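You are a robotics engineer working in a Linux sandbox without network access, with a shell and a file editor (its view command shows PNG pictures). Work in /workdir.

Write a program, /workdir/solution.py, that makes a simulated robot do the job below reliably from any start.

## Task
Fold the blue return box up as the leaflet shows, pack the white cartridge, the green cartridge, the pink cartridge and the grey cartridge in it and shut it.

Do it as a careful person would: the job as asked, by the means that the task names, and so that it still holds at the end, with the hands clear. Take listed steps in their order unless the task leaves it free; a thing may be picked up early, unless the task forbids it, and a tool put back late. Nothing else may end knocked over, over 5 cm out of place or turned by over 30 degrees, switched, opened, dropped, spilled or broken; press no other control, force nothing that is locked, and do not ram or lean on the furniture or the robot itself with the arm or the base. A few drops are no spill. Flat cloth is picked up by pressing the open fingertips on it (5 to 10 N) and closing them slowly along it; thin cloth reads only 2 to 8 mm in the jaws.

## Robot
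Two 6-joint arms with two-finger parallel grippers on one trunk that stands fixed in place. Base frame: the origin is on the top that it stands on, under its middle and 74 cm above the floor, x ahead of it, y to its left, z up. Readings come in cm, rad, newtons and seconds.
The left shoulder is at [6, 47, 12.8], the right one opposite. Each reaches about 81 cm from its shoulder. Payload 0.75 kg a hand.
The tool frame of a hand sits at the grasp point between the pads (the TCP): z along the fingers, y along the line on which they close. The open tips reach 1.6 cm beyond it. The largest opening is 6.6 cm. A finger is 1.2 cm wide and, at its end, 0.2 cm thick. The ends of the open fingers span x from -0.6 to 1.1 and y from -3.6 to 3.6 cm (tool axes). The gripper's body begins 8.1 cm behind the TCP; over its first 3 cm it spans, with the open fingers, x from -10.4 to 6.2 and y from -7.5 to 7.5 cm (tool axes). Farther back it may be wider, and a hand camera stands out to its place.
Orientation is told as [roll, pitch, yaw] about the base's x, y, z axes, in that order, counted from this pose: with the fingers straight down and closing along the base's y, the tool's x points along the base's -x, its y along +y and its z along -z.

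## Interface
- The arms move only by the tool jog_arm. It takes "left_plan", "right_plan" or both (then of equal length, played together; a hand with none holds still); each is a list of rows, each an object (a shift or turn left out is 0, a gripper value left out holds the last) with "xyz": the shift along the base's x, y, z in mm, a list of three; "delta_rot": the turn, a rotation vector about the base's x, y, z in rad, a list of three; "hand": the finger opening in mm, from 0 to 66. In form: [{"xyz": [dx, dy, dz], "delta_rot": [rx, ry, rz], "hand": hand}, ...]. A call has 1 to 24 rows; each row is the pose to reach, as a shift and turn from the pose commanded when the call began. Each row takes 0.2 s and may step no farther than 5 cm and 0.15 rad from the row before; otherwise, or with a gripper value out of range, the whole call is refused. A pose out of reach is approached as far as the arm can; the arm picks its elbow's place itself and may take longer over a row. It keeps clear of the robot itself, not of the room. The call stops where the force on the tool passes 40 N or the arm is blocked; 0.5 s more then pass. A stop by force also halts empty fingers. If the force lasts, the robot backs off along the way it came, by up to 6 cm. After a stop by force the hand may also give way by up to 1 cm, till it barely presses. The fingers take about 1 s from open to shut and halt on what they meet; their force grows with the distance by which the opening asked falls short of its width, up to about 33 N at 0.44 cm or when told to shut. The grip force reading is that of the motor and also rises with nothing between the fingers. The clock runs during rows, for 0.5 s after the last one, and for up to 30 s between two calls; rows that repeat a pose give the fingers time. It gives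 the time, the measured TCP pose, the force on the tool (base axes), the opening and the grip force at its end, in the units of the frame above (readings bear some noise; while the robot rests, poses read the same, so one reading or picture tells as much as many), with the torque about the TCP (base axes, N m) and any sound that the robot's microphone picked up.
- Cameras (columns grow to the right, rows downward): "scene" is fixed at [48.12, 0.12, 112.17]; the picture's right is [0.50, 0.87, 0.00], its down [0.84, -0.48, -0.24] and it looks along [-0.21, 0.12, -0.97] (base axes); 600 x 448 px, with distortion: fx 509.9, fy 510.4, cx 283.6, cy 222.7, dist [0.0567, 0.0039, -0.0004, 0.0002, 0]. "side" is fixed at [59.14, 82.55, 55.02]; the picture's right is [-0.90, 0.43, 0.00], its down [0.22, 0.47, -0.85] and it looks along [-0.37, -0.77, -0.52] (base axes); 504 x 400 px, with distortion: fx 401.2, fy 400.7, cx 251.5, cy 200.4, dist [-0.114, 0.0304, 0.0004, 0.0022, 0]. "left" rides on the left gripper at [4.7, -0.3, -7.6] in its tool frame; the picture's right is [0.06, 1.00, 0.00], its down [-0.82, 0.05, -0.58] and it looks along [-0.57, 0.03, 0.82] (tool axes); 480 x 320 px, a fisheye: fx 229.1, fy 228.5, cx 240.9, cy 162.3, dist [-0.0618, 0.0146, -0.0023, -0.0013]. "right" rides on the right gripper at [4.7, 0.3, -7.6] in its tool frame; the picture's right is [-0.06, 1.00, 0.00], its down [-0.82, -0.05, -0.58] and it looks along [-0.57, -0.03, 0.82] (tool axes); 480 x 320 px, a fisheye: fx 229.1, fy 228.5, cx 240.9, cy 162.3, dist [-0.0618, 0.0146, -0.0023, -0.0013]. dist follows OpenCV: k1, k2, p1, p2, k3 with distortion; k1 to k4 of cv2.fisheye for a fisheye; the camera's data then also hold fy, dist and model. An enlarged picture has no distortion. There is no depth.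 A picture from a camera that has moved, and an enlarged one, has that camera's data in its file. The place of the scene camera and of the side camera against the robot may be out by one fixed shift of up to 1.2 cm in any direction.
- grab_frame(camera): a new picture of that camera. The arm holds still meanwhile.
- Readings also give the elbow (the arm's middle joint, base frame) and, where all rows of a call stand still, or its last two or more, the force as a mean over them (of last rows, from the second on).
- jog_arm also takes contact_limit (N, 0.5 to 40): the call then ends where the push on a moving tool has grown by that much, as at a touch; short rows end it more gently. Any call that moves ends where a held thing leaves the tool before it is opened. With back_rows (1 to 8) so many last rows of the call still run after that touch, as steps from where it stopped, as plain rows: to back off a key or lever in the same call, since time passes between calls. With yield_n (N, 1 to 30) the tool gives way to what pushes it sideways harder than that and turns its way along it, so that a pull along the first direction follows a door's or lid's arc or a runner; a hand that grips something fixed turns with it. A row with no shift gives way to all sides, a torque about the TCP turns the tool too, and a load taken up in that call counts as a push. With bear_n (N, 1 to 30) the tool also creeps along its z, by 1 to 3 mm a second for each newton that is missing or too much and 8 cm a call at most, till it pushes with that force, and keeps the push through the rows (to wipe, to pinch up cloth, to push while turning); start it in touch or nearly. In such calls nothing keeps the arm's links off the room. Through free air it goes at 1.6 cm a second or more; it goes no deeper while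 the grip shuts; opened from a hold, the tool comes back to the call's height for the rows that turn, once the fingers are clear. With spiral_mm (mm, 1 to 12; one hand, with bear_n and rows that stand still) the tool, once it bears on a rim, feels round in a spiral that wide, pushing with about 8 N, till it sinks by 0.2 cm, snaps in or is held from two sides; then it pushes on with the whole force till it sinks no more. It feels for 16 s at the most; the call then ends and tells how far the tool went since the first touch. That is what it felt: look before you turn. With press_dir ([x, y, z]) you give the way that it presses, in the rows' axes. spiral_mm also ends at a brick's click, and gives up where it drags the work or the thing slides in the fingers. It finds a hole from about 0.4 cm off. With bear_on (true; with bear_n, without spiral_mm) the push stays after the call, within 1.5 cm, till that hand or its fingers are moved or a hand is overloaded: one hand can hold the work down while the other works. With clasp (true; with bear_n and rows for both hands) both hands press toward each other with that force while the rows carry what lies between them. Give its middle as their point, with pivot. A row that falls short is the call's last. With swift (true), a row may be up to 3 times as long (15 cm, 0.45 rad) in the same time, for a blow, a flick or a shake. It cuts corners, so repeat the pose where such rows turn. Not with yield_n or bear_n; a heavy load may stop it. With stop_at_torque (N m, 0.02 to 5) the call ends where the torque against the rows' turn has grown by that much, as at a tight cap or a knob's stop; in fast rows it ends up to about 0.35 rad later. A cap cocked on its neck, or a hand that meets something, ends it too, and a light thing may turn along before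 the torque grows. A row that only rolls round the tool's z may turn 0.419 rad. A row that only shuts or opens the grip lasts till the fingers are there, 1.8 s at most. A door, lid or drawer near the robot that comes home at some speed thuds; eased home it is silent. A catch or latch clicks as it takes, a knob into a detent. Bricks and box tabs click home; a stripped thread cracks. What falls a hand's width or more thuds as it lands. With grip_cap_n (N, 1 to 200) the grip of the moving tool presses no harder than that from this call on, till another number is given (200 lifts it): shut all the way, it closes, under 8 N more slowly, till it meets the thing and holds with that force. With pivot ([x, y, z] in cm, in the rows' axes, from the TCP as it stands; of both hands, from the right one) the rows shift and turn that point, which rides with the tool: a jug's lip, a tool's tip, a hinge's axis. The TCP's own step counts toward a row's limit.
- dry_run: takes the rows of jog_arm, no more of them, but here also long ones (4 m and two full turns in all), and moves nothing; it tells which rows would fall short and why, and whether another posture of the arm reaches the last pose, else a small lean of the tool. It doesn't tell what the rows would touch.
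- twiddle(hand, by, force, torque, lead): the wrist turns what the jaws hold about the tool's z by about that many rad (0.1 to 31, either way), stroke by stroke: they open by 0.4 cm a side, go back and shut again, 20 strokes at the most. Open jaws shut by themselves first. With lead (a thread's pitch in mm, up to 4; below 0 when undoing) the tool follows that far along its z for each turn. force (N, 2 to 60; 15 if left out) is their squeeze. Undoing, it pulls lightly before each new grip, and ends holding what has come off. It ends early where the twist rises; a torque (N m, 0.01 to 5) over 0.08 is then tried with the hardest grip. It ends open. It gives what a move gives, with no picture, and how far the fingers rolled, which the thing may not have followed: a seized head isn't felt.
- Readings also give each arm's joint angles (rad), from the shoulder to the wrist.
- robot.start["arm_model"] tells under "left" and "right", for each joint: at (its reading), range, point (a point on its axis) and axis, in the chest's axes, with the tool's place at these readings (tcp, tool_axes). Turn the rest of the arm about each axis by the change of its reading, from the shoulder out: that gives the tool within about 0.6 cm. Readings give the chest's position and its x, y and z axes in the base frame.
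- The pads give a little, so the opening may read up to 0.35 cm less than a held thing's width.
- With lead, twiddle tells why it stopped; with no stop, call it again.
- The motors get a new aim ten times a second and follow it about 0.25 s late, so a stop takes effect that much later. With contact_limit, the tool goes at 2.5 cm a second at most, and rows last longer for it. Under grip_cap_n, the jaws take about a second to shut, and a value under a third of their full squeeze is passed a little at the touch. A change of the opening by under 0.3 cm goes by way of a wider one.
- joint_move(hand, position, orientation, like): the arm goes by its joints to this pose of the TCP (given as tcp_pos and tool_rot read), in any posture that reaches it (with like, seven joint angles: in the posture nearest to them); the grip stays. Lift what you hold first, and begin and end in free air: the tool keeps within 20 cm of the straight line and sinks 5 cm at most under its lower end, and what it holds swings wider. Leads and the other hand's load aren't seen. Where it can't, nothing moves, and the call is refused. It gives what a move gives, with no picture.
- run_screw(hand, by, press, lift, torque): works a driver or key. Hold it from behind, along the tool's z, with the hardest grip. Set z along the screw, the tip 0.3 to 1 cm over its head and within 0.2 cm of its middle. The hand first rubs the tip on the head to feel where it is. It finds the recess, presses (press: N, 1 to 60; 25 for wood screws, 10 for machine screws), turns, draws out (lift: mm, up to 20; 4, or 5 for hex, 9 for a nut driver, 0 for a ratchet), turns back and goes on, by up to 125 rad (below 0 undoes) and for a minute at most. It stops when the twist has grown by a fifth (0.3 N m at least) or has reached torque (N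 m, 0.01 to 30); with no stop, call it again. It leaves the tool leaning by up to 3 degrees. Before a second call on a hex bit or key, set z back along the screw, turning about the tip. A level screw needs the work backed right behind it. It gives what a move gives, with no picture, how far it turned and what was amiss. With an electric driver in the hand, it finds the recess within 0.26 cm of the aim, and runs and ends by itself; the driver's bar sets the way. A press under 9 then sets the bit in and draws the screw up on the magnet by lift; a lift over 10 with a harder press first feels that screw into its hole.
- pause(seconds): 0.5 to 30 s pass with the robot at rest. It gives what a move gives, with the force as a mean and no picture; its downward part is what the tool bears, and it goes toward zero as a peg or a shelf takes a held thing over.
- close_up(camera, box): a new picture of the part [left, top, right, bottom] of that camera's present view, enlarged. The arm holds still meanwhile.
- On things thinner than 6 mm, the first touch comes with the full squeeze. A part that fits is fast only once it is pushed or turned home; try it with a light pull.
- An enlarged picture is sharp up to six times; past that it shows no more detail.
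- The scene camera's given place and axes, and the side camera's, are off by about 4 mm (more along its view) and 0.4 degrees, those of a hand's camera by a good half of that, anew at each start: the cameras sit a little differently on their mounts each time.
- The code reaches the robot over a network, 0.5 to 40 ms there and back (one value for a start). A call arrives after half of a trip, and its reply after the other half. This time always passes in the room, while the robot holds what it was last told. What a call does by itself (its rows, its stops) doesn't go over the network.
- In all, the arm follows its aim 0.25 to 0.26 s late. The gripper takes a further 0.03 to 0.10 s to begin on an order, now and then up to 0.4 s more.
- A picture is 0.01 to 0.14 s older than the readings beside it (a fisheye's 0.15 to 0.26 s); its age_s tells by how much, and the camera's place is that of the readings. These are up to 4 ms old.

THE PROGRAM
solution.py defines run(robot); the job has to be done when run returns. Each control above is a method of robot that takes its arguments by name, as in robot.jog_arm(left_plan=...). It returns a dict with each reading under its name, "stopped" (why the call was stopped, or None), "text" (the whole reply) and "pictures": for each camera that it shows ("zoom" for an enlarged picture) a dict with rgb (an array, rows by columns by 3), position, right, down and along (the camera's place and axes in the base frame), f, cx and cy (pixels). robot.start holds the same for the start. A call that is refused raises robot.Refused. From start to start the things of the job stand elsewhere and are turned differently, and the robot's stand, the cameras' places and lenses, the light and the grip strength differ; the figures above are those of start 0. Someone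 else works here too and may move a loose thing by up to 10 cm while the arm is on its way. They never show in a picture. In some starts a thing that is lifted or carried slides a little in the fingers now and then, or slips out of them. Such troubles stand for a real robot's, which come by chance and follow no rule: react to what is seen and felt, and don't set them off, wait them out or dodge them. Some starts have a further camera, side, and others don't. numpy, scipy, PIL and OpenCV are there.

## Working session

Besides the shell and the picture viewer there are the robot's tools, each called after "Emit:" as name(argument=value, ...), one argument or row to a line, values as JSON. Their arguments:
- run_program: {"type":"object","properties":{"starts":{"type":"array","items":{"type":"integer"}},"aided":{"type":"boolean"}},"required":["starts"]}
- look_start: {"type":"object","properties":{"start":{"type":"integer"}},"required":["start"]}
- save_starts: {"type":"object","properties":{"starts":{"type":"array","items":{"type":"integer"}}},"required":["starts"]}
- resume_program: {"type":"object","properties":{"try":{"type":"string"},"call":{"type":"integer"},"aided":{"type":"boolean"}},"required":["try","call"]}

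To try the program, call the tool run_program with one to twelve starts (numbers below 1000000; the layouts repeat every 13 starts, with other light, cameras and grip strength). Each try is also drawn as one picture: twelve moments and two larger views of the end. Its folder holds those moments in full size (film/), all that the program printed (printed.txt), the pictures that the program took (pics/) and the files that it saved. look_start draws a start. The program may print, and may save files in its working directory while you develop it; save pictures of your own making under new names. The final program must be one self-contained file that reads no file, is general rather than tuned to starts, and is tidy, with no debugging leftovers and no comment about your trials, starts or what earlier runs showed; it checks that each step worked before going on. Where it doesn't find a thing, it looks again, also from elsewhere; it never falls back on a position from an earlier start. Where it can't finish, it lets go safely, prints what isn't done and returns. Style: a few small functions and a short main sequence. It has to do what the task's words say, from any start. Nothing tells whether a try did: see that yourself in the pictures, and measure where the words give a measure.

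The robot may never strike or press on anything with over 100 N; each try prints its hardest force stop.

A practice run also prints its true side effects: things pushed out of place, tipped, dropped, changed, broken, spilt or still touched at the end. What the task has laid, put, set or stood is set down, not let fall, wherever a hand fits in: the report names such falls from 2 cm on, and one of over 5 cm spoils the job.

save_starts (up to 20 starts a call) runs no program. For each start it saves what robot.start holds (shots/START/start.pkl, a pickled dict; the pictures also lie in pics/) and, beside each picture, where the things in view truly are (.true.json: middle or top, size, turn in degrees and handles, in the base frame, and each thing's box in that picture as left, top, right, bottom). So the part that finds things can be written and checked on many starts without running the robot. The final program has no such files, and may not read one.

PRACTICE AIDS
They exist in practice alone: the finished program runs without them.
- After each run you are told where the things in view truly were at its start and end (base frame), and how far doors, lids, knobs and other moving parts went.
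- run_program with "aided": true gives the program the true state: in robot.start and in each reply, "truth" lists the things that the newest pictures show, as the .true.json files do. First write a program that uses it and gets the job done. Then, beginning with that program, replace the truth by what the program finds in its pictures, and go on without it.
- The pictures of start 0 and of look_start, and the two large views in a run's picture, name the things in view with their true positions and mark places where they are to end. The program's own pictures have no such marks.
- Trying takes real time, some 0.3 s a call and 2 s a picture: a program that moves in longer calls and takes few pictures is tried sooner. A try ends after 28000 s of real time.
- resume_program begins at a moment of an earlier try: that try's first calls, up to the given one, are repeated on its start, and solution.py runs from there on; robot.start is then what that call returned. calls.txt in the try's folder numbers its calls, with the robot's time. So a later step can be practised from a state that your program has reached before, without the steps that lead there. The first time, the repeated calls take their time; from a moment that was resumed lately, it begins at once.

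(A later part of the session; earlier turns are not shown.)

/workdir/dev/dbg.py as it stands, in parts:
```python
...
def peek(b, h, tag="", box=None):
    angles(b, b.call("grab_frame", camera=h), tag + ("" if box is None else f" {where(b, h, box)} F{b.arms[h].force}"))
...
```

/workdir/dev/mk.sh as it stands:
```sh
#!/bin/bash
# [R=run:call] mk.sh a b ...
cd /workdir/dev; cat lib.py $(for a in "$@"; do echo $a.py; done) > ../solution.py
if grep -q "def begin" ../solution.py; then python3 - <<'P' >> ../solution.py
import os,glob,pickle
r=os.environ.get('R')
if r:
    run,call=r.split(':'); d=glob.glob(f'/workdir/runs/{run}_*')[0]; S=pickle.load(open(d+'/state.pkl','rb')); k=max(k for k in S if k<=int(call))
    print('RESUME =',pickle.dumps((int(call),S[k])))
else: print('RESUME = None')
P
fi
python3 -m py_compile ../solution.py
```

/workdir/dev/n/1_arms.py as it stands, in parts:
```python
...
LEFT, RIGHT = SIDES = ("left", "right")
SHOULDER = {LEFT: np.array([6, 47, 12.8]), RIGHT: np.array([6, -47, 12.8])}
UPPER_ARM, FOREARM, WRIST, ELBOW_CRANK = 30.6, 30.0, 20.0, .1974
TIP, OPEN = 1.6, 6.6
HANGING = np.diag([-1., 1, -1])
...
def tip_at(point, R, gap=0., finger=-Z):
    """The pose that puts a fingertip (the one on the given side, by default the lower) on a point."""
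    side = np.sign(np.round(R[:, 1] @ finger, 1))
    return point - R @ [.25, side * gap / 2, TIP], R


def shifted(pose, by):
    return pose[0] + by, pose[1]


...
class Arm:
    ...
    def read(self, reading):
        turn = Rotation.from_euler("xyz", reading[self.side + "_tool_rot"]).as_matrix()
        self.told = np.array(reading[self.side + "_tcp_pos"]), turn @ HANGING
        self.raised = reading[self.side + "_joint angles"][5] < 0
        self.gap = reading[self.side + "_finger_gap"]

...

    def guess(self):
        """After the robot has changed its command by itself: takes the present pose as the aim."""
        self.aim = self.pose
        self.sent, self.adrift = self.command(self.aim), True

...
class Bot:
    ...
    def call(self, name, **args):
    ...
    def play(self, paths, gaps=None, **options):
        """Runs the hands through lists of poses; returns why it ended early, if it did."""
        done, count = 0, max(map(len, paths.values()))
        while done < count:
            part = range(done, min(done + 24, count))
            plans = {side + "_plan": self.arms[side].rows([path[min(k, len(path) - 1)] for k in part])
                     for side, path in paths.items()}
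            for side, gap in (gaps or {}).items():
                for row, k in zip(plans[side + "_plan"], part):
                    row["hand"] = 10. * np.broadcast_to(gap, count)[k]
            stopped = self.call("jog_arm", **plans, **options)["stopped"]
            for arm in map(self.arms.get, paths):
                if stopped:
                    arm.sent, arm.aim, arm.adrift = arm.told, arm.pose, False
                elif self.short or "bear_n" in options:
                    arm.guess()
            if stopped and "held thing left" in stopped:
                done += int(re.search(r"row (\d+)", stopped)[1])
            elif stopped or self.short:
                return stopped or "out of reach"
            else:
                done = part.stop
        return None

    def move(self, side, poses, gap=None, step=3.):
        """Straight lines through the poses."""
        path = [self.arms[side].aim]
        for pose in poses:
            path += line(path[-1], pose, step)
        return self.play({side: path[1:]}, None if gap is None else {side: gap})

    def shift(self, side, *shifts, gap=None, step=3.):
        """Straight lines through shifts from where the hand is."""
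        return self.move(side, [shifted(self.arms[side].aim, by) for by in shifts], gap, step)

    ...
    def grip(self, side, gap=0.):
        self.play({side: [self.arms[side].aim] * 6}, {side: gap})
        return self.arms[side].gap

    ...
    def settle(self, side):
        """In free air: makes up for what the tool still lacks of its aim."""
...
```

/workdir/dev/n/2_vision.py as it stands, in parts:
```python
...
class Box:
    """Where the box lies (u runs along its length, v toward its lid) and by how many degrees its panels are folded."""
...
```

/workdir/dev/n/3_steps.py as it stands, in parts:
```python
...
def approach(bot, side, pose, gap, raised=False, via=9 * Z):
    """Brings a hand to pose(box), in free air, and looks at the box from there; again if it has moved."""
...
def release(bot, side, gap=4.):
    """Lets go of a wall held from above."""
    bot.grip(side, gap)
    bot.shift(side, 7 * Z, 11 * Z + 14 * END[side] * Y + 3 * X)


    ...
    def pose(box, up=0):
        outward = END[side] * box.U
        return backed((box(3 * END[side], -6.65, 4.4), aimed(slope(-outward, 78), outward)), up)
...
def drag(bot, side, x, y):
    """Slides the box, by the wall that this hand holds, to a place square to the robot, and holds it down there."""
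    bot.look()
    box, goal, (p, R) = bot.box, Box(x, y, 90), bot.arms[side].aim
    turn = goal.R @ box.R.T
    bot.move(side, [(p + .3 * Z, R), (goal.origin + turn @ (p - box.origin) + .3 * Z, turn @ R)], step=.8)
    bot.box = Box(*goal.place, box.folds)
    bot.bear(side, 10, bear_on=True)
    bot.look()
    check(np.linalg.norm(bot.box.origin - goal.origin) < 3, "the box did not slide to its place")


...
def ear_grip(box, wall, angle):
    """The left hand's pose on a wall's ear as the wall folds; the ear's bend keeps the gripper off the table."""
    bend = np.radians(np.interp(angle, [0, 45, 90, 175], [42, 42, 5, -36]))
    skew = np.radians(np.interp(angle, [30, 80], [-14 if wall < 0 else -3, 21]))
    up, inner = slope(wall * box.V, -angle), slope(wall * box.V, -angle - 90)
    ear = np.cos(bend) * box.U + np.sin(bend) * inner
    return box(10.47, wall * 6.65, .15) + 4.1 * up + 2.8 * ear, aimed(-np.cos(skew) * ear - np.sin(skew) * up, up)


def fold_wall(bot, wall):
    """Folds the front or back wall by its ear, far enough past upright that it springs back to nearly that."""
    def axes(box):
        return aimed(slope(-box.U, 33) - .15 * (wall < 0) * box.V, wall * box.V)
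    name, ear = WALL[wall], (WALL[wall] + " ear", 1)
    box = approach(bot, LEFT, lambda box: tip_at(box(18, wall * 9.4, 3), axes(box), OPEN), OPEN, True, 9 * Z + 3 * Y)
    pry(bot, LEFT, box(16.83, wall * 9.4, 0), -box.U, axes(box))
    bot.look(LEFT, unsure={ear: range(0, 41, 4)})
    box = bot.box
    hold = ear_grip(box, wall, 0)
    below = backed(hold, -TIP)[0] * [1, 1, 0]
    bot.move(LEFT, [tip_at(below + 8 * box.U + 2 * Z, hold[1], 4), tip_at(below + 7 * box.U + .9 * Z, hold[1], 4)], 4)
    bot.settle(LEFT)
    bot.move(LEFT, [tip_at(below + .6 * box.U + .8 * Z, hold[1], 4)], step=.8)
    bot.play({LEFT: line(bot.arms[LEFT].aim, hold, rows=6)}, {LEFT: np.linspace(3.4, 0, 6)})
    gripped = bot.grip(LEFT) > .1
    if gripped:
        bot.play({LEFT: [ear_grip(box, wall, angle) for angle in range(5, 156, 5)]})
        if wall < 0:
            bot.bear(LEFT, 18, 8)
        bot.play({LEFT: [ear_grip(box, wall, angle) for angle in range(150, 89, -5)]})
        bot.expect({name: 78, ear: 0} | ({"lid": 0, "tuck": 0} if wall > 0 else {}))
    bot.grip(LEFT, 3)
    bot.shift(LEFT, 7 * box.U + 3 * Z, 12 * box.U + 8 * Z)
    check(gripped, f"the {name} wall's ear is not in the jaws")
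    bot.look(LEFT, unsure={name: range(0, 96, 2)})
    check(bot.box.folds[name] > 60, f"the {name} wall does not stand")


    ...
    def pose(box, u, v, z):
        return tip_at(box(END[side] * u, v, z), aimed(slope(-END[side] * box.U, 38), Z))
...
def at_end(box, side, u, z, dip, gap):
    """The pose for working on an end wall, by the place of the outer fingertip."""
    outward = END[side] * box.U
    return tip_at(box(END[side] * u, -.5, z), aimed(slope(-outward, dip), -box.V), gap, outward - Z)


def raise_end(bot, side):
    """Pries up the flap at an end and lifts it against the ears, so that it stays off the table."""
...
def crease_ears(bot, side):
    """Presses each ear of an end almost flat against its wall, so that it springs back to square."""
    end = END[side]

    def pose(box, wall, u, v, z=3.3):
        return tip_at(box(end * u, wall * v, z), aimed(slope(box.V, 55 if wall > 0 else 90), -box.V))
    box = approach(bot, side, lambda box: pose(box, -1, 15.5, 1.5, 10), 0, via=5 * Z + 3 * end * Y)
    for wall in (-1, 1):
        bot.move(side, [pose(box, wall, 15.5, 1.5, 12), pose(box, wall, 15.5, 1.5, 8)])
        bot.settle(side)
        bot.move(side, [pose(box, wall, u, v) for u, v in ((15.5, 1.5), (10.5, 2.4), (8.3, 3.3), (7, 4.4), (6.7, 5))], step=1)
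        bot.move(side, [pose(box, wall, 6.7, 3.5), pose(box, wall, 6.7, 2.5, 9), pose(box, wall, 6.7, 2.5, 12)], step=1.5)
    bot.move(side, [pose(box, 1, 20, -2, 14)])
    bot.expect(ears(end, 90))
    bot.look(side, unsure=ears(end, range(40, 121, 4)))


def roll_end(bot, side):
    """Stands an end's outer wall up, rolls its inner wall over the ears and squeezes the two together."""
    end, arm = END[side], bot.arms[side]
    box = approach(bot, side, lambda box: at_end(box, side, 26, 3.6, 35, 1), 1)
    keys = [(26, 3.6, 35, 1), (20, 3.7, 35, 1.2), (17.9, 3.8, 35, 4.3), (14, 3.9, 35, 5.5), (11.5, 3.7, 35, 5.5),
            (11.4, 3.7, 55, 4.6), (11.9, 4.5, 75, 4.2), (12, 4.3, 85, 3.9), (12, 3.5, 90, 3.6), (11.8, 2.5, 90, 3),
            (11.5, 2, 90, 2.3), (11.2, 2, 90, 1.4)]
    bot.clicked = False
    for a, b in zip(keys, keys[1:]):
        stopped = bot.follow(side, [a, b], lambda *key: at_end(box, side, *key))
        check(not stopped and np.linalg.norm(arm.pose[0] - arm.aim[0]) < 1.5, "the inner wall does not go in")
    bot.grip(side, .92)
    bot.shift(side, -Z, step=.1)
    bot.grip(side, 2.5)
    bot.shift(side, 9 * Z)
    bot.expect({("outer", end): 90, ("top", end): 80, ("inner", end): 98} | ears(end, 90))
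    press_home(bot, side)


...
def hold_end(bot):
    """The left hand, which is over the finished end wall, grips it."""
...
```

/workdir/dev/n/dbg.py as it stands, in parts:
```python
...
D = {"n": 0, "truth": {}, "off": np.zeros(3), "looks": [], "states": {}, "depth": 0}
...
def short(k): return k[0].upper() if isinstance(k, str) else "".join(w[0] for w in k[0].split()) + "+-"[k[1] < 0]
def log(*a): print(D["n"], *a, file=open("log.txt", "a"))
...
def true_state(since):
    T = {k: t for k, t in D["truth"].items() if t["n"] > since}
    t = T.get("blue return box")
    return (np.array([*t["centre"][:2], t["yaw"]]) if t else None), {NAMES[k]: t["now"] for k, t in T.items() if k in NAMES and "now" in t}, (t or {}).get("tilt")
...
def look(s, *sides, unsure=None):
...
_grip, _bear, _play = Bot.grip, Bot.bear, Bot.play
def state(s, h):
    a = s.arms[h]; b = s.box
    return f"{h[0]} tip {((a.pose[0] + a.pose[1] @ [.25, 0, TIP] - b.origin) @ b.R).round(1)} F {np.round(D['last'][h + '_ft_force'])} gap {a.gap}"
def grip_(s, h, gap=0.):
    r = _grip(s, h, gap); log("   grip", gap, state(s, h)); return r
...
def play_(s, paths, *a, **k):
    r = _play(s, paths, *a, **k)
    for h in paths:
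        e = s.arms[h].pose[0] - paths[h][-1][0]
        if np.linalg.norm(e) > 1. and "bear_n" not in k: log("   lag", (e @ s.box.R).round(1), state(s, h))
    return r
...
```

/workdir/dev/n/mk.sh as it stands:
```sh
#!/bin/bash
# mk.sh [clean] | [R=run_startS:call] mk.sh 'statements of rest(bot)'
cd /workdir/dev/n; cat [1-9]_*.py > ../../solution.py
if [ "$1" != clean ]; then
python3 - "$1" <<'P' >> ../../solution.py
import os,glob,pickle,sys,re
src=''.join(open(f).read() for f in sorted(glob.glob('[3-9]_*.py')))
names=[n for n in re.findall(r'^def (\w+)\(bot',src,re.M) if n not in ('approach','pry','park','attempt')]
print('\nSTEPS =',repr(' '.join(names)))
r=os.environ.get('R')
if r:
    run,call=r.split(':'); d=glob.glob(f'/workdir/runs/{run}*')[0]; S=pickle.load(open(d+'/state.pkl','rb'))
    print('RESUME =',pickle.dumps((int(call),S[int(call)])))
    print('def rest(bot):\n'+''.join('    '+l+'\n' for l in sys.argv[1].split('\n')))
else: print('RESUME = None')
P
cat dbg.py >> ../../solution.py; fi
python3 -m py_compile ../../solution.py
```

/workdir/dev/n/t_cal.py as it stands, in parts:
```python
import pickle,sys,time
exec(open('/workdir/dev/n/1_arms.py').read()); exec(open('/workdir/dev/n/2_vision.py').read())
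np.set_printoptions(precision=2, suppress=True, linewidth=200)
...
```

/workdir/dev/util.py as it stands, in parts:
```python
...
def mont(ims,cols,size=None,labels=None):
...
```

View /workdir/view/a.png

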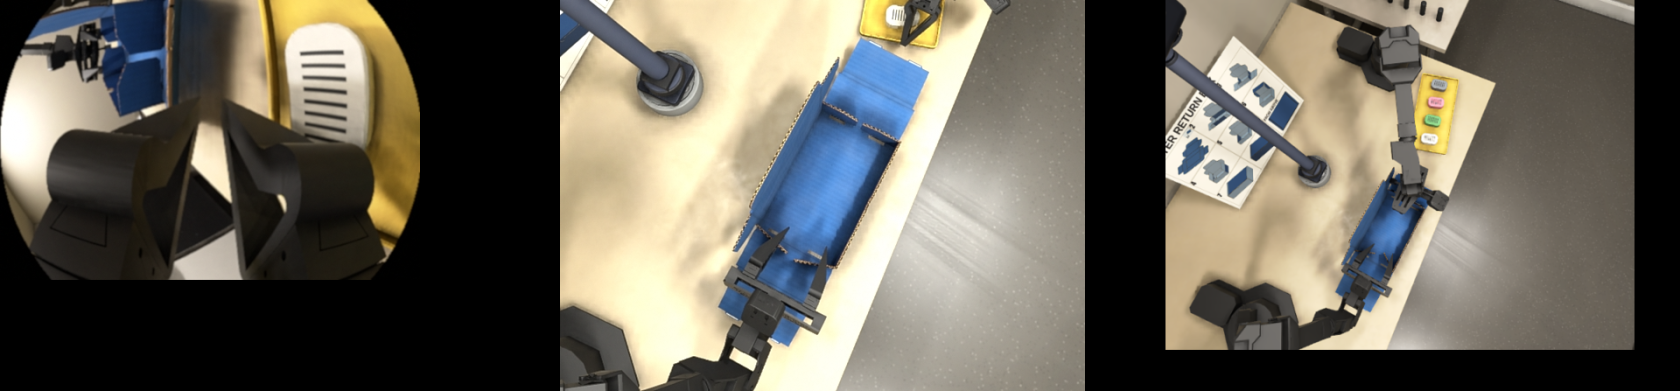

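```bash
cd /workdir/dev; cat s3.py s4.py; for e in e40 e43 e44 e45 e46 e47 e48; do echo "# $e"; cat $e.py; done
```

```text
def leaning(point, along):
    """The pose for a cartridge with its length along this direction; the gripper leans toward that end."""
    return np.array(point, float), aimed(slope(-along, 72), along)
def pack(b, name, u, v):
    arm = b.arms[L]; box = hand_box(b, L)
    t = b.truth[name + " cartridge"]; c = np.array(t["centre"]); a = np.radians(t["yaw"]); along = np.array([np.cos(a), np.sin(a), 0])
    along *= np.sign(along @ (c - SHOULDER[L] + 15 * X))
    G = leaning(c + .6 * along + .9 * Z, along)
    b.move(L, [shifted(G, 12 * Z), shifted(G, 4 * Z)], gap=5.4); b.settle(L)
    b.move(L, [G], step=1); print(name, grip(b, L))
    P = leaning(box(u, v - .6, 2.3), -box.V)
    b.move(L, [shifted(G, 3 * Z), shifted(G, 10 * Z), shifted(P, 10 * Z), shifted(P, 3 * Z)]); b.settle(L)
    b.move(L, [shifted(P, .3 * Z)], step=1); b.play({L: [arm.aim] * 5}, bear_n=2, press_dir=DOWN)
    grip(b, L, 4.3); b.move(L, [shifted(arm.aim, 11 * Z)], step=2)
def press_home(b, side, end):
    box = hand_box(b, side); arm = b.arms[side]
    R = aimed(-Z, end * box.U); T = lambda z: tip_at(box(end * 10.4, -1, z), R, finger=Z)
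    b.move(side, [T(10)], gap=3); b.settle(side); b.move(side, [T(7.6)])
    b.play({side: [arm.aim] * 10}, bear_n=8, press_dir=DOWN)
    b.move(side, [shifted(arm.aim, 6 * Z)]); walls(b)
def lid_axes(box, angle):
    """The lid's hinge, the direction up the lid and that out of its inner face, at an angle from upright."""
    t = np.radians(angle)
    return box(0, 7.3, 6.5), np.cos(t) * Z - np.sin(t) * box.V, -np.sin(t) * Z - np.cos(t) * box.V
def lid_pose(box, end, angle, u, s, n, turn, gap):
    """The pose with the lid's edge between the jaws, by the place of the fingertip in front of it."""
    hinge, S, N = lid_axes(box, angle); t = np.radians(turn)
    R = aimed(-np.cos(t) * end * box.U - np.sin(t) * N - .27 * S, S)
    return tip_at(hinge + end * u * box.U + s * S + n * N, R, gap, N)
def tuck_pose(box, angle, fold, radius):
    hinge, S, N = lid_axes(box, angle); t = np.radians(fold)
    return tip_at(hinge + 6 * box.U + 13 * S + radius * (np.cos(t) * S + np.sin(t) * N) + .6 * (np.sin(t) * S - np.cos(t) * N), aimed(slope(box.U, 65) + .2 * box.V, -box.V))
WING = [(12.9, 6.2, -2.8, 0, 6), (12.9, 6.2, -1, 0, 6), (12.8, 6.2, 2.3, 12, 6), (12.4, 6.2, 3.7, 30, 6), (11.3, 6.4, 4.4, 45, 6), (9.9, 7, 4.5, 32, 6), (8.2, 8, 3.7, 10, 6), (7.3, 9, 3., 0, 4.8)]
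def hold_front(b, side, end, force):
    box = hand_box(b, side); arm = b.arms[side]
    G = box(0, -7, 4), aimed(-Z, end * box.U)
    b.swing(side, backed(G, 11))
    b.move(side, [backed(G, 5)], gap=4); b.settle(side)
    b.move(side, [G], step=1); print(grip(b, side))
def fold_wing(b, side, end):
    box = hand_box(b, side); P = lambda *k: lid_pose(box, end, -6, *k)
    b.swing(side, shifted(P(17.5, 6.2, -3, 0, 6), 2 * Z), True); b.move(side, [P(17, 6.2, -2.8, 0, 6), P(*WING[0])], gap=6); b.settle(side)
    for a, c in zip(WING, WING[1:] + [(7.3, 9.3, .6, 0, 1.1)]):
        follow(b, side, [a, c], P, 4); walls(b)
    print(grip(b, side)); walls(b); shot(b, box, cam="scene")
# e40
def run(robot):
    b = bot = begin(robot); arm = b.arms[L]; right = b.arms[Rt]
    b.move(Rt, [shifted(right.aim, 5 * Z - 20 * Y)]); box = walls(b)
    p, R = arm.aim; Q = rot(Z * (np.pi / 2 - box.yaw))
    b.glide({L: [(np.array([26, 3, .2]) + Q @ (p - box.origin), Q @ R)]}, step=1)
    grip(b, L, 3); b.move(L, [shifted(arm.aim, 10 * Z)]); press_home(b, L, 1)
    b.move(L, [shifted(arm.aim, 5 * Z + 10 * X + 30 * Y)]); box = walls(b)
    for name, u, v in (("grey", -1.7, 3.2), ("pink", 4.7, 3.2), ("green", -4.7, -2.2), ("white", 1.7, -2.2)):
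        pack(b, name, u, v)
    box = walls(b)
    R = aimed(slope(-box.U, 25), Z); T = lambda u, v, z: tip_at(box(u, v, z), R)
    b.move(L, [shifted(arm.aim, 5 * Z + 20 * Y)], gap=0); b.swing(L, T(20, 0, 17), True); walls(b)
    b.move(L, [T(20, 12, 17), T(8, 11, 18)])
    for v, z in ((7, 18), (5, 17.5), (3, 17), (1, 16)):
        b.move(L, [T(8, v, z)], step=.5); walls(b)
    b.move(L, [T(8, 11, 18)], step=1); walls(b)
# e43
def run(robot):
    b = bot = begin(robot); left = b.arms[L]; right = b.arms[Rt]
    hold_front(b, L, 1, 15); box = true_box(b)
    new = Box(29, -1, np.pi / 2); p, R = left.aim; Q = new.R @ box.R.T
    b.move(L, [(new.origin + Q @ (p - box.origin), Q @ R)], step=.8)
    b.play({L: [left.aim] * 7}, bear_n=14, press_dir=DOWN, bear_on=True); walls(b)
    fold_wing(b, Rt, -1); box = true_box(b)
    P = lambda *k: lid_pose(box, -1, -6, *k)
    follow(b, Rt, [(7.3, 9.3, .6, 0, 1.1), (7.3, 9, 3, 0, 4.8), (13, 9, 3, 0, 4.8)], P); walls(b)
# e44
def run(robot):
    b = bot = begin(robot); left = b.arms[L]; right = b.arms[Rt]
    b.move(Rt, [shifted(right.aim, -6 * Y + 8 * Z)])
    grip(b, L, 4); b.move(L, [shifted(left.aim, 9 * Z), shifted(left.aim, 14 * Z + 20 * Y)])
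    hold_front(b, Rt, -1, 15)
    b.play({Rt: [right.aim] * 7}, bear_n=14, press_dir=DOWN, bear_on=True)
    fold_wing(b, L, 1); box = true_box(b)
    KEEP["box"] = box
    P = lambda a: lid_pose(box, 1, a, 7.3, 9.3, .45, 0, .7)
    b.play({L: [P(a) for a in range(-4, 23, 2)]}); walls(b)
    grip(b, Rt, 4); b.move(Rt, [shifted(right.aim, 6 * Z - 2 * box.V), shifted(right.aim, 18 * Z - 8 * box.V - 5 * box.U)], gap=0); walls(b)
    b.play({L: [P(a) for a in range(24, 47, 2)]}); walls(b); shot(b, box, cam="scene")
    b.move(Rt, [tuck_pose(box, 46, -35, 4.5)]); b.settle(Rt); shot(b, box, cam="scene")
    for f in (-35, 5, 45, 85):
        b.play({Rt: [tuck_pose(box, 46, k, 4.2) for k in range(f + 5, f + 41, 5)]}); walls(b)
    shot(b, box, cam="scene")
# e45
def run(robot):
    b = bot = begin(robot); left = b.arms[L]; right = b.arms[Rt]
    box = true_box(b); KEEP["box"] = box
    P = lambda a: lid_pose(box, 1, a, 7.3, 9.3, .45, 0, .7)
    grip(b, Rt, 4); b.move(Rt, [shifted(right.aim, 6 * Z - 1 * box.V), shifted(right.aim, 14 * Z - 8 * box.V - 8 * box.U)]); walls(b)
    b.move(Rt, [shifted(right.aim, 4 * Z - 8 * box.U)], gap=0)
    b.play({L: [P(a) for a in range(-4, 23, 2)]}); walls(b)
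    b.play({L: [P(a) for a in range(24, 47, 2)]}); walls(b); shot(b, box, cam="scene"); shot(b, box, cam="side")
    box = hand_box(b, Rt)
    b.move(Rt, [shifted(tuck_pose(box, 46, -35, 4.5), 4 * Z - 8 * box.U), tuck_pose(box, 46, -35, 4.5)]); b.settle(Rt); shot(b, box, cam="scene"); shot(b, box, cam="side")
    for f in (-35, 5, 45, 85):
        b.play({Rt: [tuck_pose(box, 46, k, 4.2) for k in range(f + 5, f + 41, 5)]}); walls(b)
    shot(b, box, cam="scene"); shot(b, box, cam="side")
# e46
def run(robot):
    b = bot = begin(robot); left = b.arms[L]; right = b.arms[Rt]
    box = KEEP["box"]; rb = hand_box(b, Rt)
    P = lambda a: lid_pose(box, 1, a, 7.3, 9.3, .45, 0, .7)
    print(where(b, Rt, rb), where(b, L, rb), right.force, left.force)
    b.play({Rt: [tuck_pose(rb, 46, k, 4.2) for k in (128, 132, 136)]}); walls(b); print(where(b, Rt, rb), where(b, L, rb), right.force, left.force)
    for a0 in (46, 52, 58):
        b.play({L: [P(a) for a in range(a0 + 2, a0 + 7, 2)], Rt: [tuck_pose(rb, a, 136, 4.2) for a in range(a0 + 2, a0 + 7, 2)]}); walls(b); print(where(b, Rt, rb), where(b, L, rb), right.force, left.force)
    shot(b, box, cam="scene"); shot(b, box, cam="side"); zoom(b, L, box(5, -6, 6), 8)
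    b.play({L: [P(a) for a in range(66, 73, 2)]}); walls(b); print(where(b, Rt, rb), where(b, L, rb), right.force, left.force)
    shot(b, box, cam="scene"); shot(b, box, cam="side"); zoom(b, L, box(5, -6, 6), 8)
# e47
def run(robot):
    b = bot = begin(robot); left = b.arms[L]; right = b.arms[Rt]
    box = KEEP["box"]; rb = hand_box(b, Rt)
    def st(): walls(b); print(where(b, Rt, rb), where(b, L, rb), right.force, left.force)
    R = aimed(slope(rb.U, 55), -rb.V)
    b.move(Rt, [shifted(right.aim, -2.5 * rb.V + 2 * Z), tip_at(rb(1, -9, 14), R), tip_at(rb(-2, -4, 13), R)], step=1.5); b.settle(Rt); st()
    press(b, {Rt: tip_at(rb(-2, -4, 11.2), R)}, 1); st()
    grip(b, L, 1.6); st()
    b.move(L, [shifted(left.aim, -5 * left.aim[1][:, 2])], step=.5); st(); shot(b, box, cam="scene"); shot(b, box, cam="side")
    b.move(L, [shifted(left.aim, 6 * box.U + 3 * Z)]); st()
    for k in range(3):
        b.play({Rt: line(right.aim, shifted(right.aim, -.2 * rb.V), rows=8)}, bear_n=3, press_dir=DOWN); st()
    shot(b, box, cam="scene"); shot(b, box, cam="side")
    b.move(Rt, [shifted(right.aim, 6 * Z), shifted(right.aim, 10 * Z - 15 * rb.U)]); st()
    b.call("pause", seconds=5); st()
    shot(b, box, cam="scene"); shot(b, box, cam="side")
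# e48
def run(robot):
    b = bot = begin(robot); left = b.arms[L]; right = b.arms[Rt]
    rb = hand_box(b, Rt)
    def st(): walls(b); print(where(b, Rt, rb), right.force)
    R = aimed(slope(rb.U, 55), -rb.V)
    b.move(Rt, [tip_at(rb(0, -4, 13), R)]); b.settle(Rt)
    b.move(Rt, [tip_at(rb(0, -4, 10), R)])
    for k in range(3):
        b.play({Rt: [right.aim] * 8}, bear_n=8, press_dir=DOWN); st()
    b.move(Rt, [shifted(right.aim, 6 * Z), shifted(right.aim, 10 * Z - 15 * rb.U)]); st()
    b.call("pause", seconds=10); st()
    shot(b, rb, cam="scene", half=16); shot(b, rb, cam="side", half=16)
```

```bash
cd /workdir; python3 - <<'E'
p='dev/n/1_arms.py'; s=open(p).read()
s=s.replace('''    def guess(self):
        """After the robot has changed its command by itself: takes the present pose as the aim."""
        self.aim = self.pose
''','''    def guess(self, press=0):
        """After the robot has changed its command by itself: aims at the present pose, or below it if it presses."""
        self.aim = shifted(self.pose, -GIVE * press * np.sum((self.pose[0] - SHOULDER[self.side])[:2]**2) * Z)
''')
s=s.replace('''                    arm.guess()
            if stopped and''','''                    arm.guess(options.get("bear_n", 0))
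            if stopped and''')
s=s.replace('''TIP, OPEN = 1.6, 6.6''','''GIVE = 6e-5  # how far an arm gives, per newton and squared reach
TIP, OPEN = 1.6, 6.6''')
open(p,'w').write(s)
p='dev/n/3_steps.py'; s=open(p).read()
s=s.replace('''    bot.grip(side, gap)
    bot.shift(side, 7 * Z, 11''','''    bot.move(side, [bot.arms[side].pose])
    bot.grip(side, gap)
    bot.shift(side, 7 * Z, 11''')
s=s.replace("box, goal, (p, R) = bot.box, Box(x, y, 90), bot.arms[side].aim","box, goal, (p, R) = bot.box, Box(x, y, 90), bot.arms[side].pose")
s=s.replace("bot.move(side, [(p + .3 * Z, R), (goal.origin + turn @ (p - box.origin) + .3 * Z, turn @ R)], step=.8)","bot.move(side, [(p, R), (goal.origin + turn @ (p - box.origin), turn @ R)], step=.8)")
s=s.replace("[42, 42, 5, -36]","[40, 42, 5, -36]")
s=s.replace('''    bot.move(LEFT, [tip_at(below + 8 * box.U + 2 * Z, hold[1], 4), tip_at(below + 7 * box.U + .9 * Z, hold[1], 4)], 4)
    bot.settle(LEFT)
    bot.move(LEFT, [tip_at(below + .6 * box.U + .8 * Z, hold[1], 4)], step=.8)''','''    bot.move(LEFT, [tip_at(below + far * box.U + high * Z, axes(box), 4) for far, high in ((8, 2), (7, .9))], 4)
    bot.settle(LEFT)
    bot.move(LEFT, [tip_at(below + .6 * box.U + .8 * Z, axes(box), 4)], step=.8)''')
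s=s.replace('''    box = approach(bot, side, lambda box: at_end(box, side, 26, 3.6, 35, 1), 1)
    keys = [(26, 3.6, 35, 1), (20, 3.7, 35, 1.2), (17.9, 3.8, 35, 4.3), (14, 3.9, 35, 5.5), (11.5, 3.7, 35, 5.5),
            (11.4, 3.7, 55, 4.6), (11.9, 4.5, 75, 4.2), (12, 4.3, 85, 3.9), (12, 3.5, 90, 3.6), (11.8, 2.5, 90, 3),
            (11.5, 2, 90, 2.3), (11.2, 2, 90, 1.4)]
''','''    keys = [(26, 3.6, 45, 1), (21, 1.6, 45, 1), (17, 1.5, 45, 1), (15.6, 3.2, 42, 2.5), (14, 3.9, 35, 5.5),
            (11.5, 3.7, 35, 5.5), (11.4, 3.7, 55, 4.6), (11.9, 4.5, 75, 4.2), (12, 4.3, 85, 3.9), (12, 3.5, 90, 3.6),
            (11.8, 2.5, 90, 3), (11.5, 2, 90, 2.3), (11.2, 2, 90, 1.4)]
    box = approach(bot, side, lambda box: at_end(box, side, *keys[0]), 1)
''')
open(p,'w').write(s)
E
R=066_start0:268 dev/n/mk.sh 'roll_end(bot, LEFT)
hold_end(bot)
bot.shift(RIGHT, 4 * Z, 8 * Z - 8 * Y)
drag(bot, LEFT, 27, 4)
crease_ears(bot, RIGHT)
raise_end(bot, RIGHT)
roll_end(bot, RIGHT)
bot.shift(RIGHT, 3 * Z - 20 * Y)
release(bot, LEFT, 3)
bot.look()'; ls shots | head -30
```

```text
0
1
10
11
12
2
3
4
5
6
7
8
9
```

Emit:
resume_program(
  try="066_start0",
  call=268,
  aided=true,
)

```text
start 0: the program ran to its end; ended at 395 s after 20 calls; force stops 1, the hardest at 40 N; side effects: filter box left front ear is still touched; filter box left back ear is still touched; filter box right roll is still touched; filter box right inner is still touched; picture: runs/067_start0/film.png
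truly, at the start (base frame, cm): blue return box middle [26.3, -10.1, 0.2], turned 69.0 degrees; white cartridge middle [33.4, 44.7, 1.5], turned 168.0 degrees; blue return box inside top [26.0, -9.9, 0.3], turned 69.0 degrees; green cartridge middle [31.7, 38.2, 1.5], turned 162.0 degrees; pink cartridge middle [30.0, 31.8, 1.5], turned 168.0 degrees; grey cartridge middle [28.3, 25.3, 1.5], turned 162.0 degrees; blue return box left front ear middle [30.5, -26.1, 0.2], turned to -0.0 degrees (shut 90.0, open 0.0); small filter tray middle [30.8, 35.0, 0.6], turned 165.0 degrees; blue return box left inner wall middle [18.9, -29.6, 0.2], turned to 0.0 degrees (shut 90.0, open 0.0); blue return box left wall top middle [20.1, -26.4, 0.2], turned to 0.0 degrees (shut 90.0, open 0.0); blue return box left outer wall middle [21.3, -23.2, 0.2], turned to 0.0 degrees (shut 90.0, open 0.0); blue return box front wall middle [35.5, -13.6, 0.2], turned to 0.0 degrees (shut 90.0, open 0.0); blue return box left back ear middle [12.5, -19.2, 0.2], turned to 0.0 degrees (shut 90.0, open 0.0); blue return box right inner wall middle [33.8, 9.5, 0.2], turned to 0.0 degrees (shut 90.0, open 0.0)
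truly, at the end (base frame, cm): blue return box middle [30.1, -7.6, 0.2], turned 86.0 degrees; white cartridge middle [33.4, 44.7, 1.5], turned 168.0 degrees; blue return box inside top [29.7, -7.6, 0.3], turned 86.0 degrees; green cartridge middle [31.7, 38.2, 1.5], turned 162.0 degrees; pink cartridge middle [30.0, 31.8, 1.5], turned 168.0 degrees; grey cartridge middle [28.3, 25.3, 1.5], turned 162.0 degrees; blue return box right wall top middle [30.7, 3.0, 6.8], turned to 13.6 degrees (shut 90.0, open 0.0); blue return box right outer wall middle [30.7, 3.2, 3.3], turned to 91.0 degrees (shut 90.0, open 0.0); blue return box right inner wall middle [30.6, 1.4, 9.8], turned to 15.6 degrees (shut 90.0, open 0.0); blue return box left front ear middle [33.8, -16.5, 3.2], turned to 126.7 degrees (shut 90.0, open 0.0); blue return box right front ear middle [34.5, 1.7, 3.2], turned to 109.0 degrees (shut 90.0, open 0.0); blue return box left back ear middle [25.6, -16.5, 3.1], turned to 115.3 degrees (shut 90.0, open 0.0); blue return box right back ear middle [26.9, 2.2, 3.1], turned to 109.0 degrees (shut 90.0, open 0.0); blue return box right lid wing middle [24.4, 4.9, 13.1], turned to -0.4 degrees (shut 90.0, open 0.0); blue return box left outer wall middle [29.2, -21.6, 0.2], turned to 0.8 degrees (shut 90.0, open 0.0); blue return box front wall middle [36.7, -8.0, 3.3], turned to 89.5 degrees (shut 90.0, open 0.0)
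truly, parts that move: blue return box left front ear turns from 90 (shut) to 0 (open) degrees: -0 at the start, -17.8 to 126.7 on the way, 126.7 at the end; blue return box left inner wall turns from 90 (shut) to 0 (open) degrees: 0 at the start, 0 to 2.8 on the way, 0.1 at the end; blue return box left wall top turns from 90 (shut) to 0 (open) degrees: 0 at the start, -0.4 to 1.7 on the way, -0.2 at the end; blue return box left outer wall turns from 90 (shut) to 0 (open) degrees: 0 at the start, -5.9 to 6.9 on the way, 0.8 at the end; blue return box front wall turns from 90 (shut) to 0 (open) degrees: 0 at the start, 0 to 95.3 on the way, 89.5 at the end; blue return box left back ear turns from 90 (shut) to 0 (open) degrees: 0 at the start, -10.1 to 120.4 on the way, 115.3 at the end; blue return box right inner wall turns from 90 (shut) to 0 (open) degrees: 0 at the start, 0 to 38.1 on the way, 15.6 at the end; blue return box left lid wing turns from 90 (shut) to 0 (open) degrees: 0 at the start, 0 to 1.5 on the way, 1 at the end
FAILED 288 roll_end['left'] the inner wall does not go in
```

```bash
cd /workdir; cat runs/067_start0/log.txt; python3 - <<'E'
import sys,cv2,glob; sys.path.insert(0,'dev')
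from util import mont
d='runs/067_start0'
fs=sorted(glob.glob(d+'/film/*'))[-6:]
cv2.imwrite('view/a.png',mont([cv2.imread(f)[150:448,0:450] for f in fs],3,560,[f[-10:] for f in fs]))
E
```

```text
269 >> roll_end['left'] t 373
271    look  [28.9 -3.8 87. ] err [ 0.  0. -0.] be+=83 B=90/91 L=0/-0 T=1 fe+=87 F=87/87 i+=11/14 o+=15 t+=1 be-=75/75 fe-=-0/72 
279    look l [28.9 -3.8 87. ] err [0.  0.1 0. ] be+=83 B=90 L=0 T=1 fe+=87 F=87/87 i+=11/14 o+=15/15 t+=1/0 be-=75/75 fe-=-0/72 
284    lag [ 0.8 -0.5 -0.5] l tip [10.7 -1.   5.4] F [-8. 22.  5.] gap 5.46
285    lag [ 0.7 -0.3 -0.7] l tip [10.2 -0.8  4.3] F [-10.  19.  -0.] gap 4.51
287    lag [ 0.5 -0.5  0.9] l tip [10.5 -1.   5.4] F [-10.  26.  13.] gap 3.74
288    lag [ 0.2 -0.5  2.1] l tip [10.4 -1.1  5.6] F [-12.  28.  20.] gap 3.32
288 FAILED roll_end the inner wall does not go in
```

View /workdir/view/a.png

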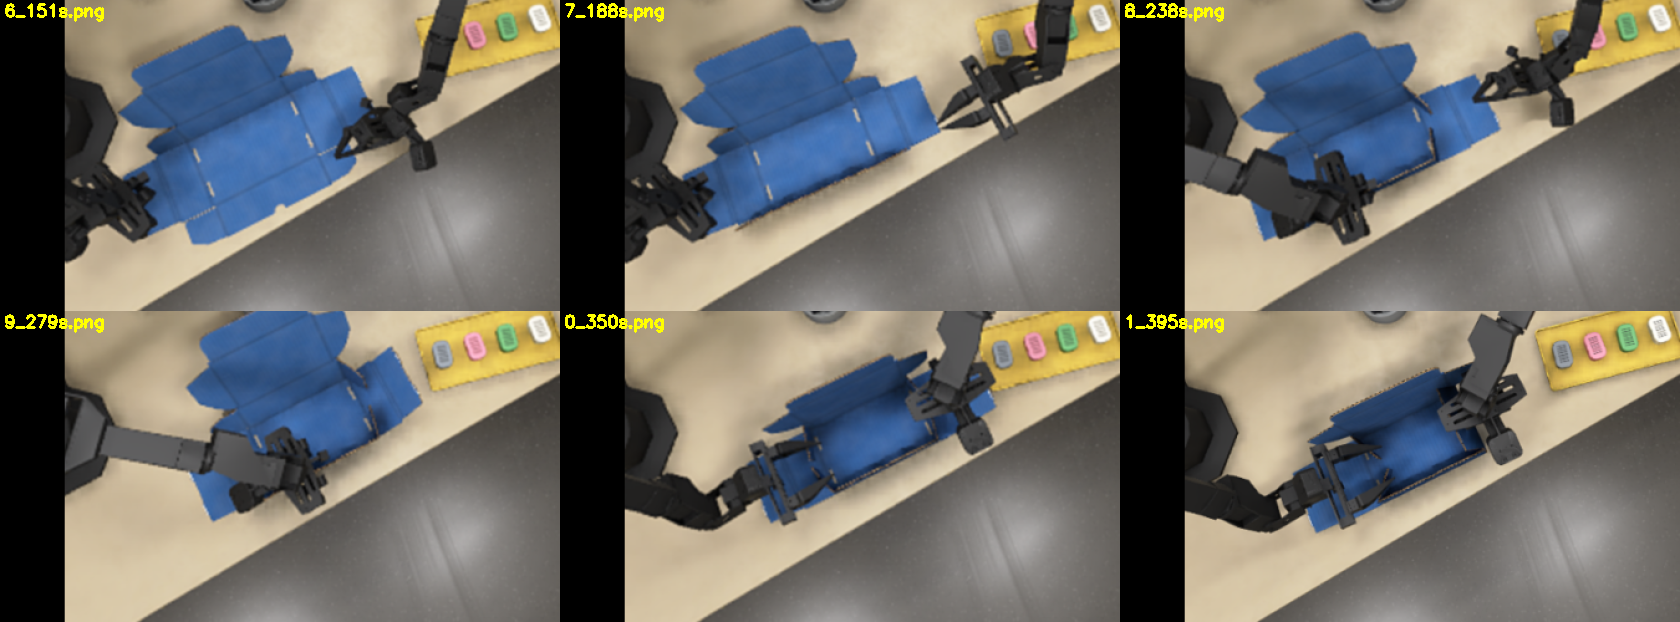

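```bash
cd /workdir; python3 - <<'E'
p='dev/n/dbg.py'; s=open(p).read()
s=s.replace('''    r = _play(s, paths, *a, **k)
''','''    r = _play(s, paths, *a, **k)
    if any(D.get("step", "").startswith(x) for x in PEEK.split()) and max(map(len, paths.values())) > 2: peek(s, *paths)
''')
s=s.replace('''def grip_(''','''def peek(s, *hands):
    n0 = D["n"]; s.call("grab_frame", camera="scene"); place, folds, tilt = true_state(n0)
    ch = {k: v for k, v in folds.items() if abs(v - D.setdefault("seen", {}).get(k, 0)) > 1.5}; D["seen"].update(ch)
    log("     peek", "" if place is None else (place + D["off"] - s.box.place).round(1), tilt or "", *[state(s, h) for h in hands], " ".join(f"{short(k)}={v:.0f}" for k, v in ch.items()))
def grip_(''')
open(p,'w').write(s)
p='dev/n/mk.sh'; s=open(p).read()
s=s.replace("r=os.environ.get('R')","print('PEEK =',repr(os.environ.get('P','')))\nr=os.environ.get('R')")
open(p,'w').write(s)
p='dev/n/3_steps.py'; s=open(p).read()
s=s.replace("(8.3, 3.3), (7, 4.4), (6.7, 5))]","(8.3, 3.3), (7, 4.4), (6.6, 5.7))]")
open(p,'w').write(s)
E
cat > /tmp/rest.txt <<'E'
crease_ears(bot, LEFT)
roll_end(bot, LEFT)
hold_end(bot)
bot.shift(RIGHT, 4 * Z, 8 * Z - 8 * Y)
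drag(bot, LEFT, 27, 4)
crease_ears(bot, RIGHT)
raise_end(bot, RIGHT)
roll_end(bot, RIGHT)
bot.shift(RIGHT, 3 * Z - 20 * Y)
release(bot, LEFT, 3)
bot.look()
E
P="crease roll" R=066_start0:240 dev/n/mk.sh "$(cat /tmp/rest.txt)"
```

```text
(no output)
```

Emit:
resume_program(
  try="066_start0",
  call=240,
  aided=true,
)

```text
start 0: the program ran to its end; ended at 395 s after 62 calls; force stops 1, the hardest at 40 N; side effects: filter box left front ear is still touched; filter box left back ear is still touched; filter box right roll is still touched; filter box right inner is still touched; picture: runs/068_start0/film.png
truly, at the start (base frame, cm): blue return box middle [26.3, -10.1, 0.2], turned 69.0 degrees; white cartridge middle [33.4, 44.7, 1.5], turned 168.0 degrees; blue return box inside top [26.0, -9.9, 0.3], turned 69.0 degrees; green cartridge middle [31.7, 38.2, 1.5], turned 162.0 degrees; pink cartridge middle [30.0, 31.8, 1.5], turned 168.0 degrees; grey cartridge middle [28.3, 25.3, 1.5], turned 162.0 degrees; blue return box left front ear middle [30.5, -26.1, 0.2], turned to -0.0 degrees (shut 90.0, open 0.0); small filter tray middle [30.8, 35.0, 0.6], turned 165.0 degrees; blue return box left inner wall middle [18.9, -29.6, 0.2], turned to 0.0 degrees (shut 90.0, open 0.0); blue return box left wall top middle [20.1, -26.4, 0.2], turned to 0.0 degrees (shut 90.0, open 0.0); blue return box left outer wall middle [21.3, -23.2, 0.2], turned to 0.0 degrees (shut 90.0, open 0.0); blue return box front wall middle [35.5, -13.6, 0.2], turned to 0.0 degrees (shut 90.0, open 0.0); blue return box left back ear middle [12.5, -19.2, 0.2], turned to 0.0 degrees (shut 90.0, open 0.0); blue return box right inner wall middle [33.8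, 9.5, 0.2], turned to 0.0 degrees (shut 90.0, open 0.0)
truly, at the end (base frame, cm): blue return box middle [30.0, -7.7, 0.2], turned 86.0 degrees; white cartridge middle [33.4, 44.7, 1.5], turned 168.0 degrees; blue return box inside top [29.7, -7.7, 0.3], turned 86.0 degrees; green cartridge middle [31.7, 38.2, 1.5], turned 162.0 degrees; pink cartridge middle [30.0, 31.8, 1.5], turned 168.0 degrees; grey cartridge middle [28.3, 25.3, 1.5], turned 162.0 degrees; blue return box right wall top middle [30.8, 2.9, 6.8], turned to 7.4 degrees (shut 90.0, open 0.0); blue return box right inner wall middle [30.7, 1.6, 10.0], turned to 15.6 degrees (shut 90.0, open 0.0); blue return box right outer wall middle [30.8, 3.0, 3.3], turned to 90.8 degrees (shut 90.0, open 0.0); blue return box left front ear middle [33.8, -16.7, 3.3], turned to 126.7 degrees (shut 90.0, open 0.0); blue return box right front ear middle [34.6, 1.8, 3.3], turned to 102.9 degrees (shut 90.0, open 0.0); blue return box left back ear middle [25.6, -16.7, 3.1], turned to 113.4 degrees (shut 90.0, open 0.0); blue return box right back ear middle [27.0, 2.3, 3.1], turned to 103.2 degrees (shut 90.0, open 0.0); blue return box right lid wing middle [24.4, 4.7, 13.1], turned to 1.0 degrees (shut 90.0, open 0.0); blue return box left outer wall middle [29.1, -21.7, 0.2], turned to 0.3 degrees (shut 90.0, open 0.0); blue return box front wall middle [36.8, -8.2, 3.3], turned to 87.4 degrees (shut 90.0, open 0.0)
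truly, parts that move: blue return box left front ear turns from 90 (shut) to 0 (open) degrees: -0 at the start, -17.8 to 126.7 on the way, 126.7 at the end; blue return box left inner wall turns from 90 (shut) to 0 (open) degrees: 0 at the start, 0 to 2.8 on the way, 0.1 at the end; blue return box left wall top turns from 90 (shut) to 0 (open) degrees: 0 at the start, -0.4 to 1.7 on the way, -0.2 at the end; blue return box left outer wall turns from 90 (shut) to 0 (open) degrees: 0 at the start, -5.9 to 4 on the way, 0.3 at the end; blue return box front wall turns from 90 (shut) to 0 (open) degrees: 0 at the start, 0 to 95.3 on the way, 87.4 at the end; blue return box left back ear turns from 90 (shut) to 0 (open) degrees: 0 at the start, -10.1 to 120.4 on the way, 113.4 at the end; blue return box right inner wall turns from 90 (shut) to 0 (open) degrees: 0 at the start, 0 to 38.1 on the way, 15.6 at the end; blue return box left lid wing turns from 90 (shut) to 0 (open) degrees: 0 at the start, 0 to 1.5 on the way, 1 at the end
FAILED 302 roll_end['left'] the inner wall does not go in
```

```bash
cd /workdir; cat runs/068_start0/log.txt
```

```text
241 >> crease_ears['left'] t 339
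243    look  [28.9 -3.8 86.9] err [ 0.   0.  -0.1] be+=97 B=91/91 L=0 T=1 fe+=0 F=91/88 i+=7/14 o+=9 t+=-4 be-=74/74 fe-=-1/72 
245      peek [-0.  -0.   0.1]  l tip [15.8 -1.2 10.4] F [-4.  5.  1.] gap 0.0 fe-=72 be-=74 fe+=77 i+=14 be+=74
251    look l [28.9 -3.8 87. ] err [ 0.  0. -0.] be+=97/74 B=91 L=0 T=1 fe+=0/77 F=91 i+=7/14 o+=9 t+=-4/0 be-=74/75 fe-=-1/72 
253      peek [-0. -0.  0.]  l tip [15.7 -1.3  8.3] F [ 1. -2.  5.] gap 0.0 o+=5
259      peek [ 0.6  0.3 -3. ]  l tip [ 6.6 -5.7  3.2] F [-14.  19.   0.] gap 0.0 fe-=70 be-=69 fe+=172 F=87 o+=7
261      peek [ 0.7  0.3 -3. ]  l tip [ 6.4 -2.7 11.6] F [-1.  3. -8.] gap 0.0 fe+=90
263      peek [ 0.7  0.3 -3. ]  l tip [15.7  1.3  8.4] F [ 1. -2.  5.] gap 0.0 
269      peek [0.1 0.1 0. ]  l tip [7.3 5.4 2.7] F [ 15. -18.  -3.] gap 0.0 be-=74 B=90 be+=172 o+=15
271      peek [-0.   0.1  0. ]  l tip [ 6.7  2.3 12.9] F [-15.  19.  -6.] gap 0.0 be+=90
273      peek [-0.   0.1  0. ]  l tip [19.9 -2.1 13.7] F [ 15. -12.  -0.] gap 0.0 
276    look l [28.9 -3.7 86.8] err [ 0.1  0.  -0.2] be+=88 B=91 L=0 T=1 fe+=88 F=91/86 i+=7/14 o+=9 t+=-4/0 be-=74/74 fe-=-1/69 
276 >> roll_end['left'] t 373
278    look  [28.9 -3.7 86.8] err [ 0.   0.  -0.2] be+=88 B=91/90 L=0/-0 T=1 fe+=88 F=91/86 i+=7/14 o+=9 t+=-4 be-=74/74 fe-=-1/69 
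280      peek [-0.  -0.   0.2]  l tip [25.7 -0.5  4.3] F [ 4. -0.  5.] gap 0.98 
286    look l [28.9 -3.7 86.8] err [ 0.1  0.  -0.2] be+=88 B=91 L=0 T=1 fe+=88 F=91/86 i+=7/14 o+=9/15 t+=-4/0 be-=74/74 fe-=-1/69 
288      peek [ 0.1 -0.8  0.2]  l tip [20.9 -0.4  2.2] F [-8.  7.  3.] gap 0.97 fe-=82 be-=84 i+=17 o+=19
290      peek [ 0.2 -0.8 -0.8]  l tip [16.8 -0.2  1.8] F [-8.  8.  4.] gap 0.98 t+=2 o+=35
292      peek [ 0.2 -0.8 -0.8]  l tip [14.9 -0.2  3.5] F [-0.  0. -7.] gap 2.52 o+=53
294      peek [ 0.2 -0.8 -0.8] 4 l tip [12.5 -0.3  5.7] F [-9.  8.  1.] gap 5.52 fe-=91 be-=89 o-=4 o+=82
296      peek [ 0.4 -1.8 -0.8] 3 l tip [10.6 -0.6  5.5] F [-9. 21.  4.] gap 5.47 fe-=109 be-=102 o+=90
298      peek [ 0.4 -3.1 -0.8]  l tip [ 9.9 -0.7  5.2] F [-10.  22.   8.] gap 4.47 fe-=125 be-=112 o-=0 fe+=94 be+=94
300      peek [ 0.4 -3.2 -0.8]  l tip [10.2 -0.8  6. ] F [-11.  22.  12.] gap 4.52 fe-=126 fe+=102 be+=102 t+=7
300    lag [ 0.3 -0.3  0.9] l tip [10.2 -0.8  6. ] F [-11.  22.  12.] gap 4.52
302      peek [ 0.4 -3.2 -0.8]  l tip [10.1 -0.8  6.1] F [-9. 22. 16.] gap 3.81 
302    lag [ 0.1 -0.3  1.6] l tip [10.1 -0.8  6.1] F [-9. 22. 16.] gap 3.81
302 FAILED roll_end the inner wall does not go in
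```

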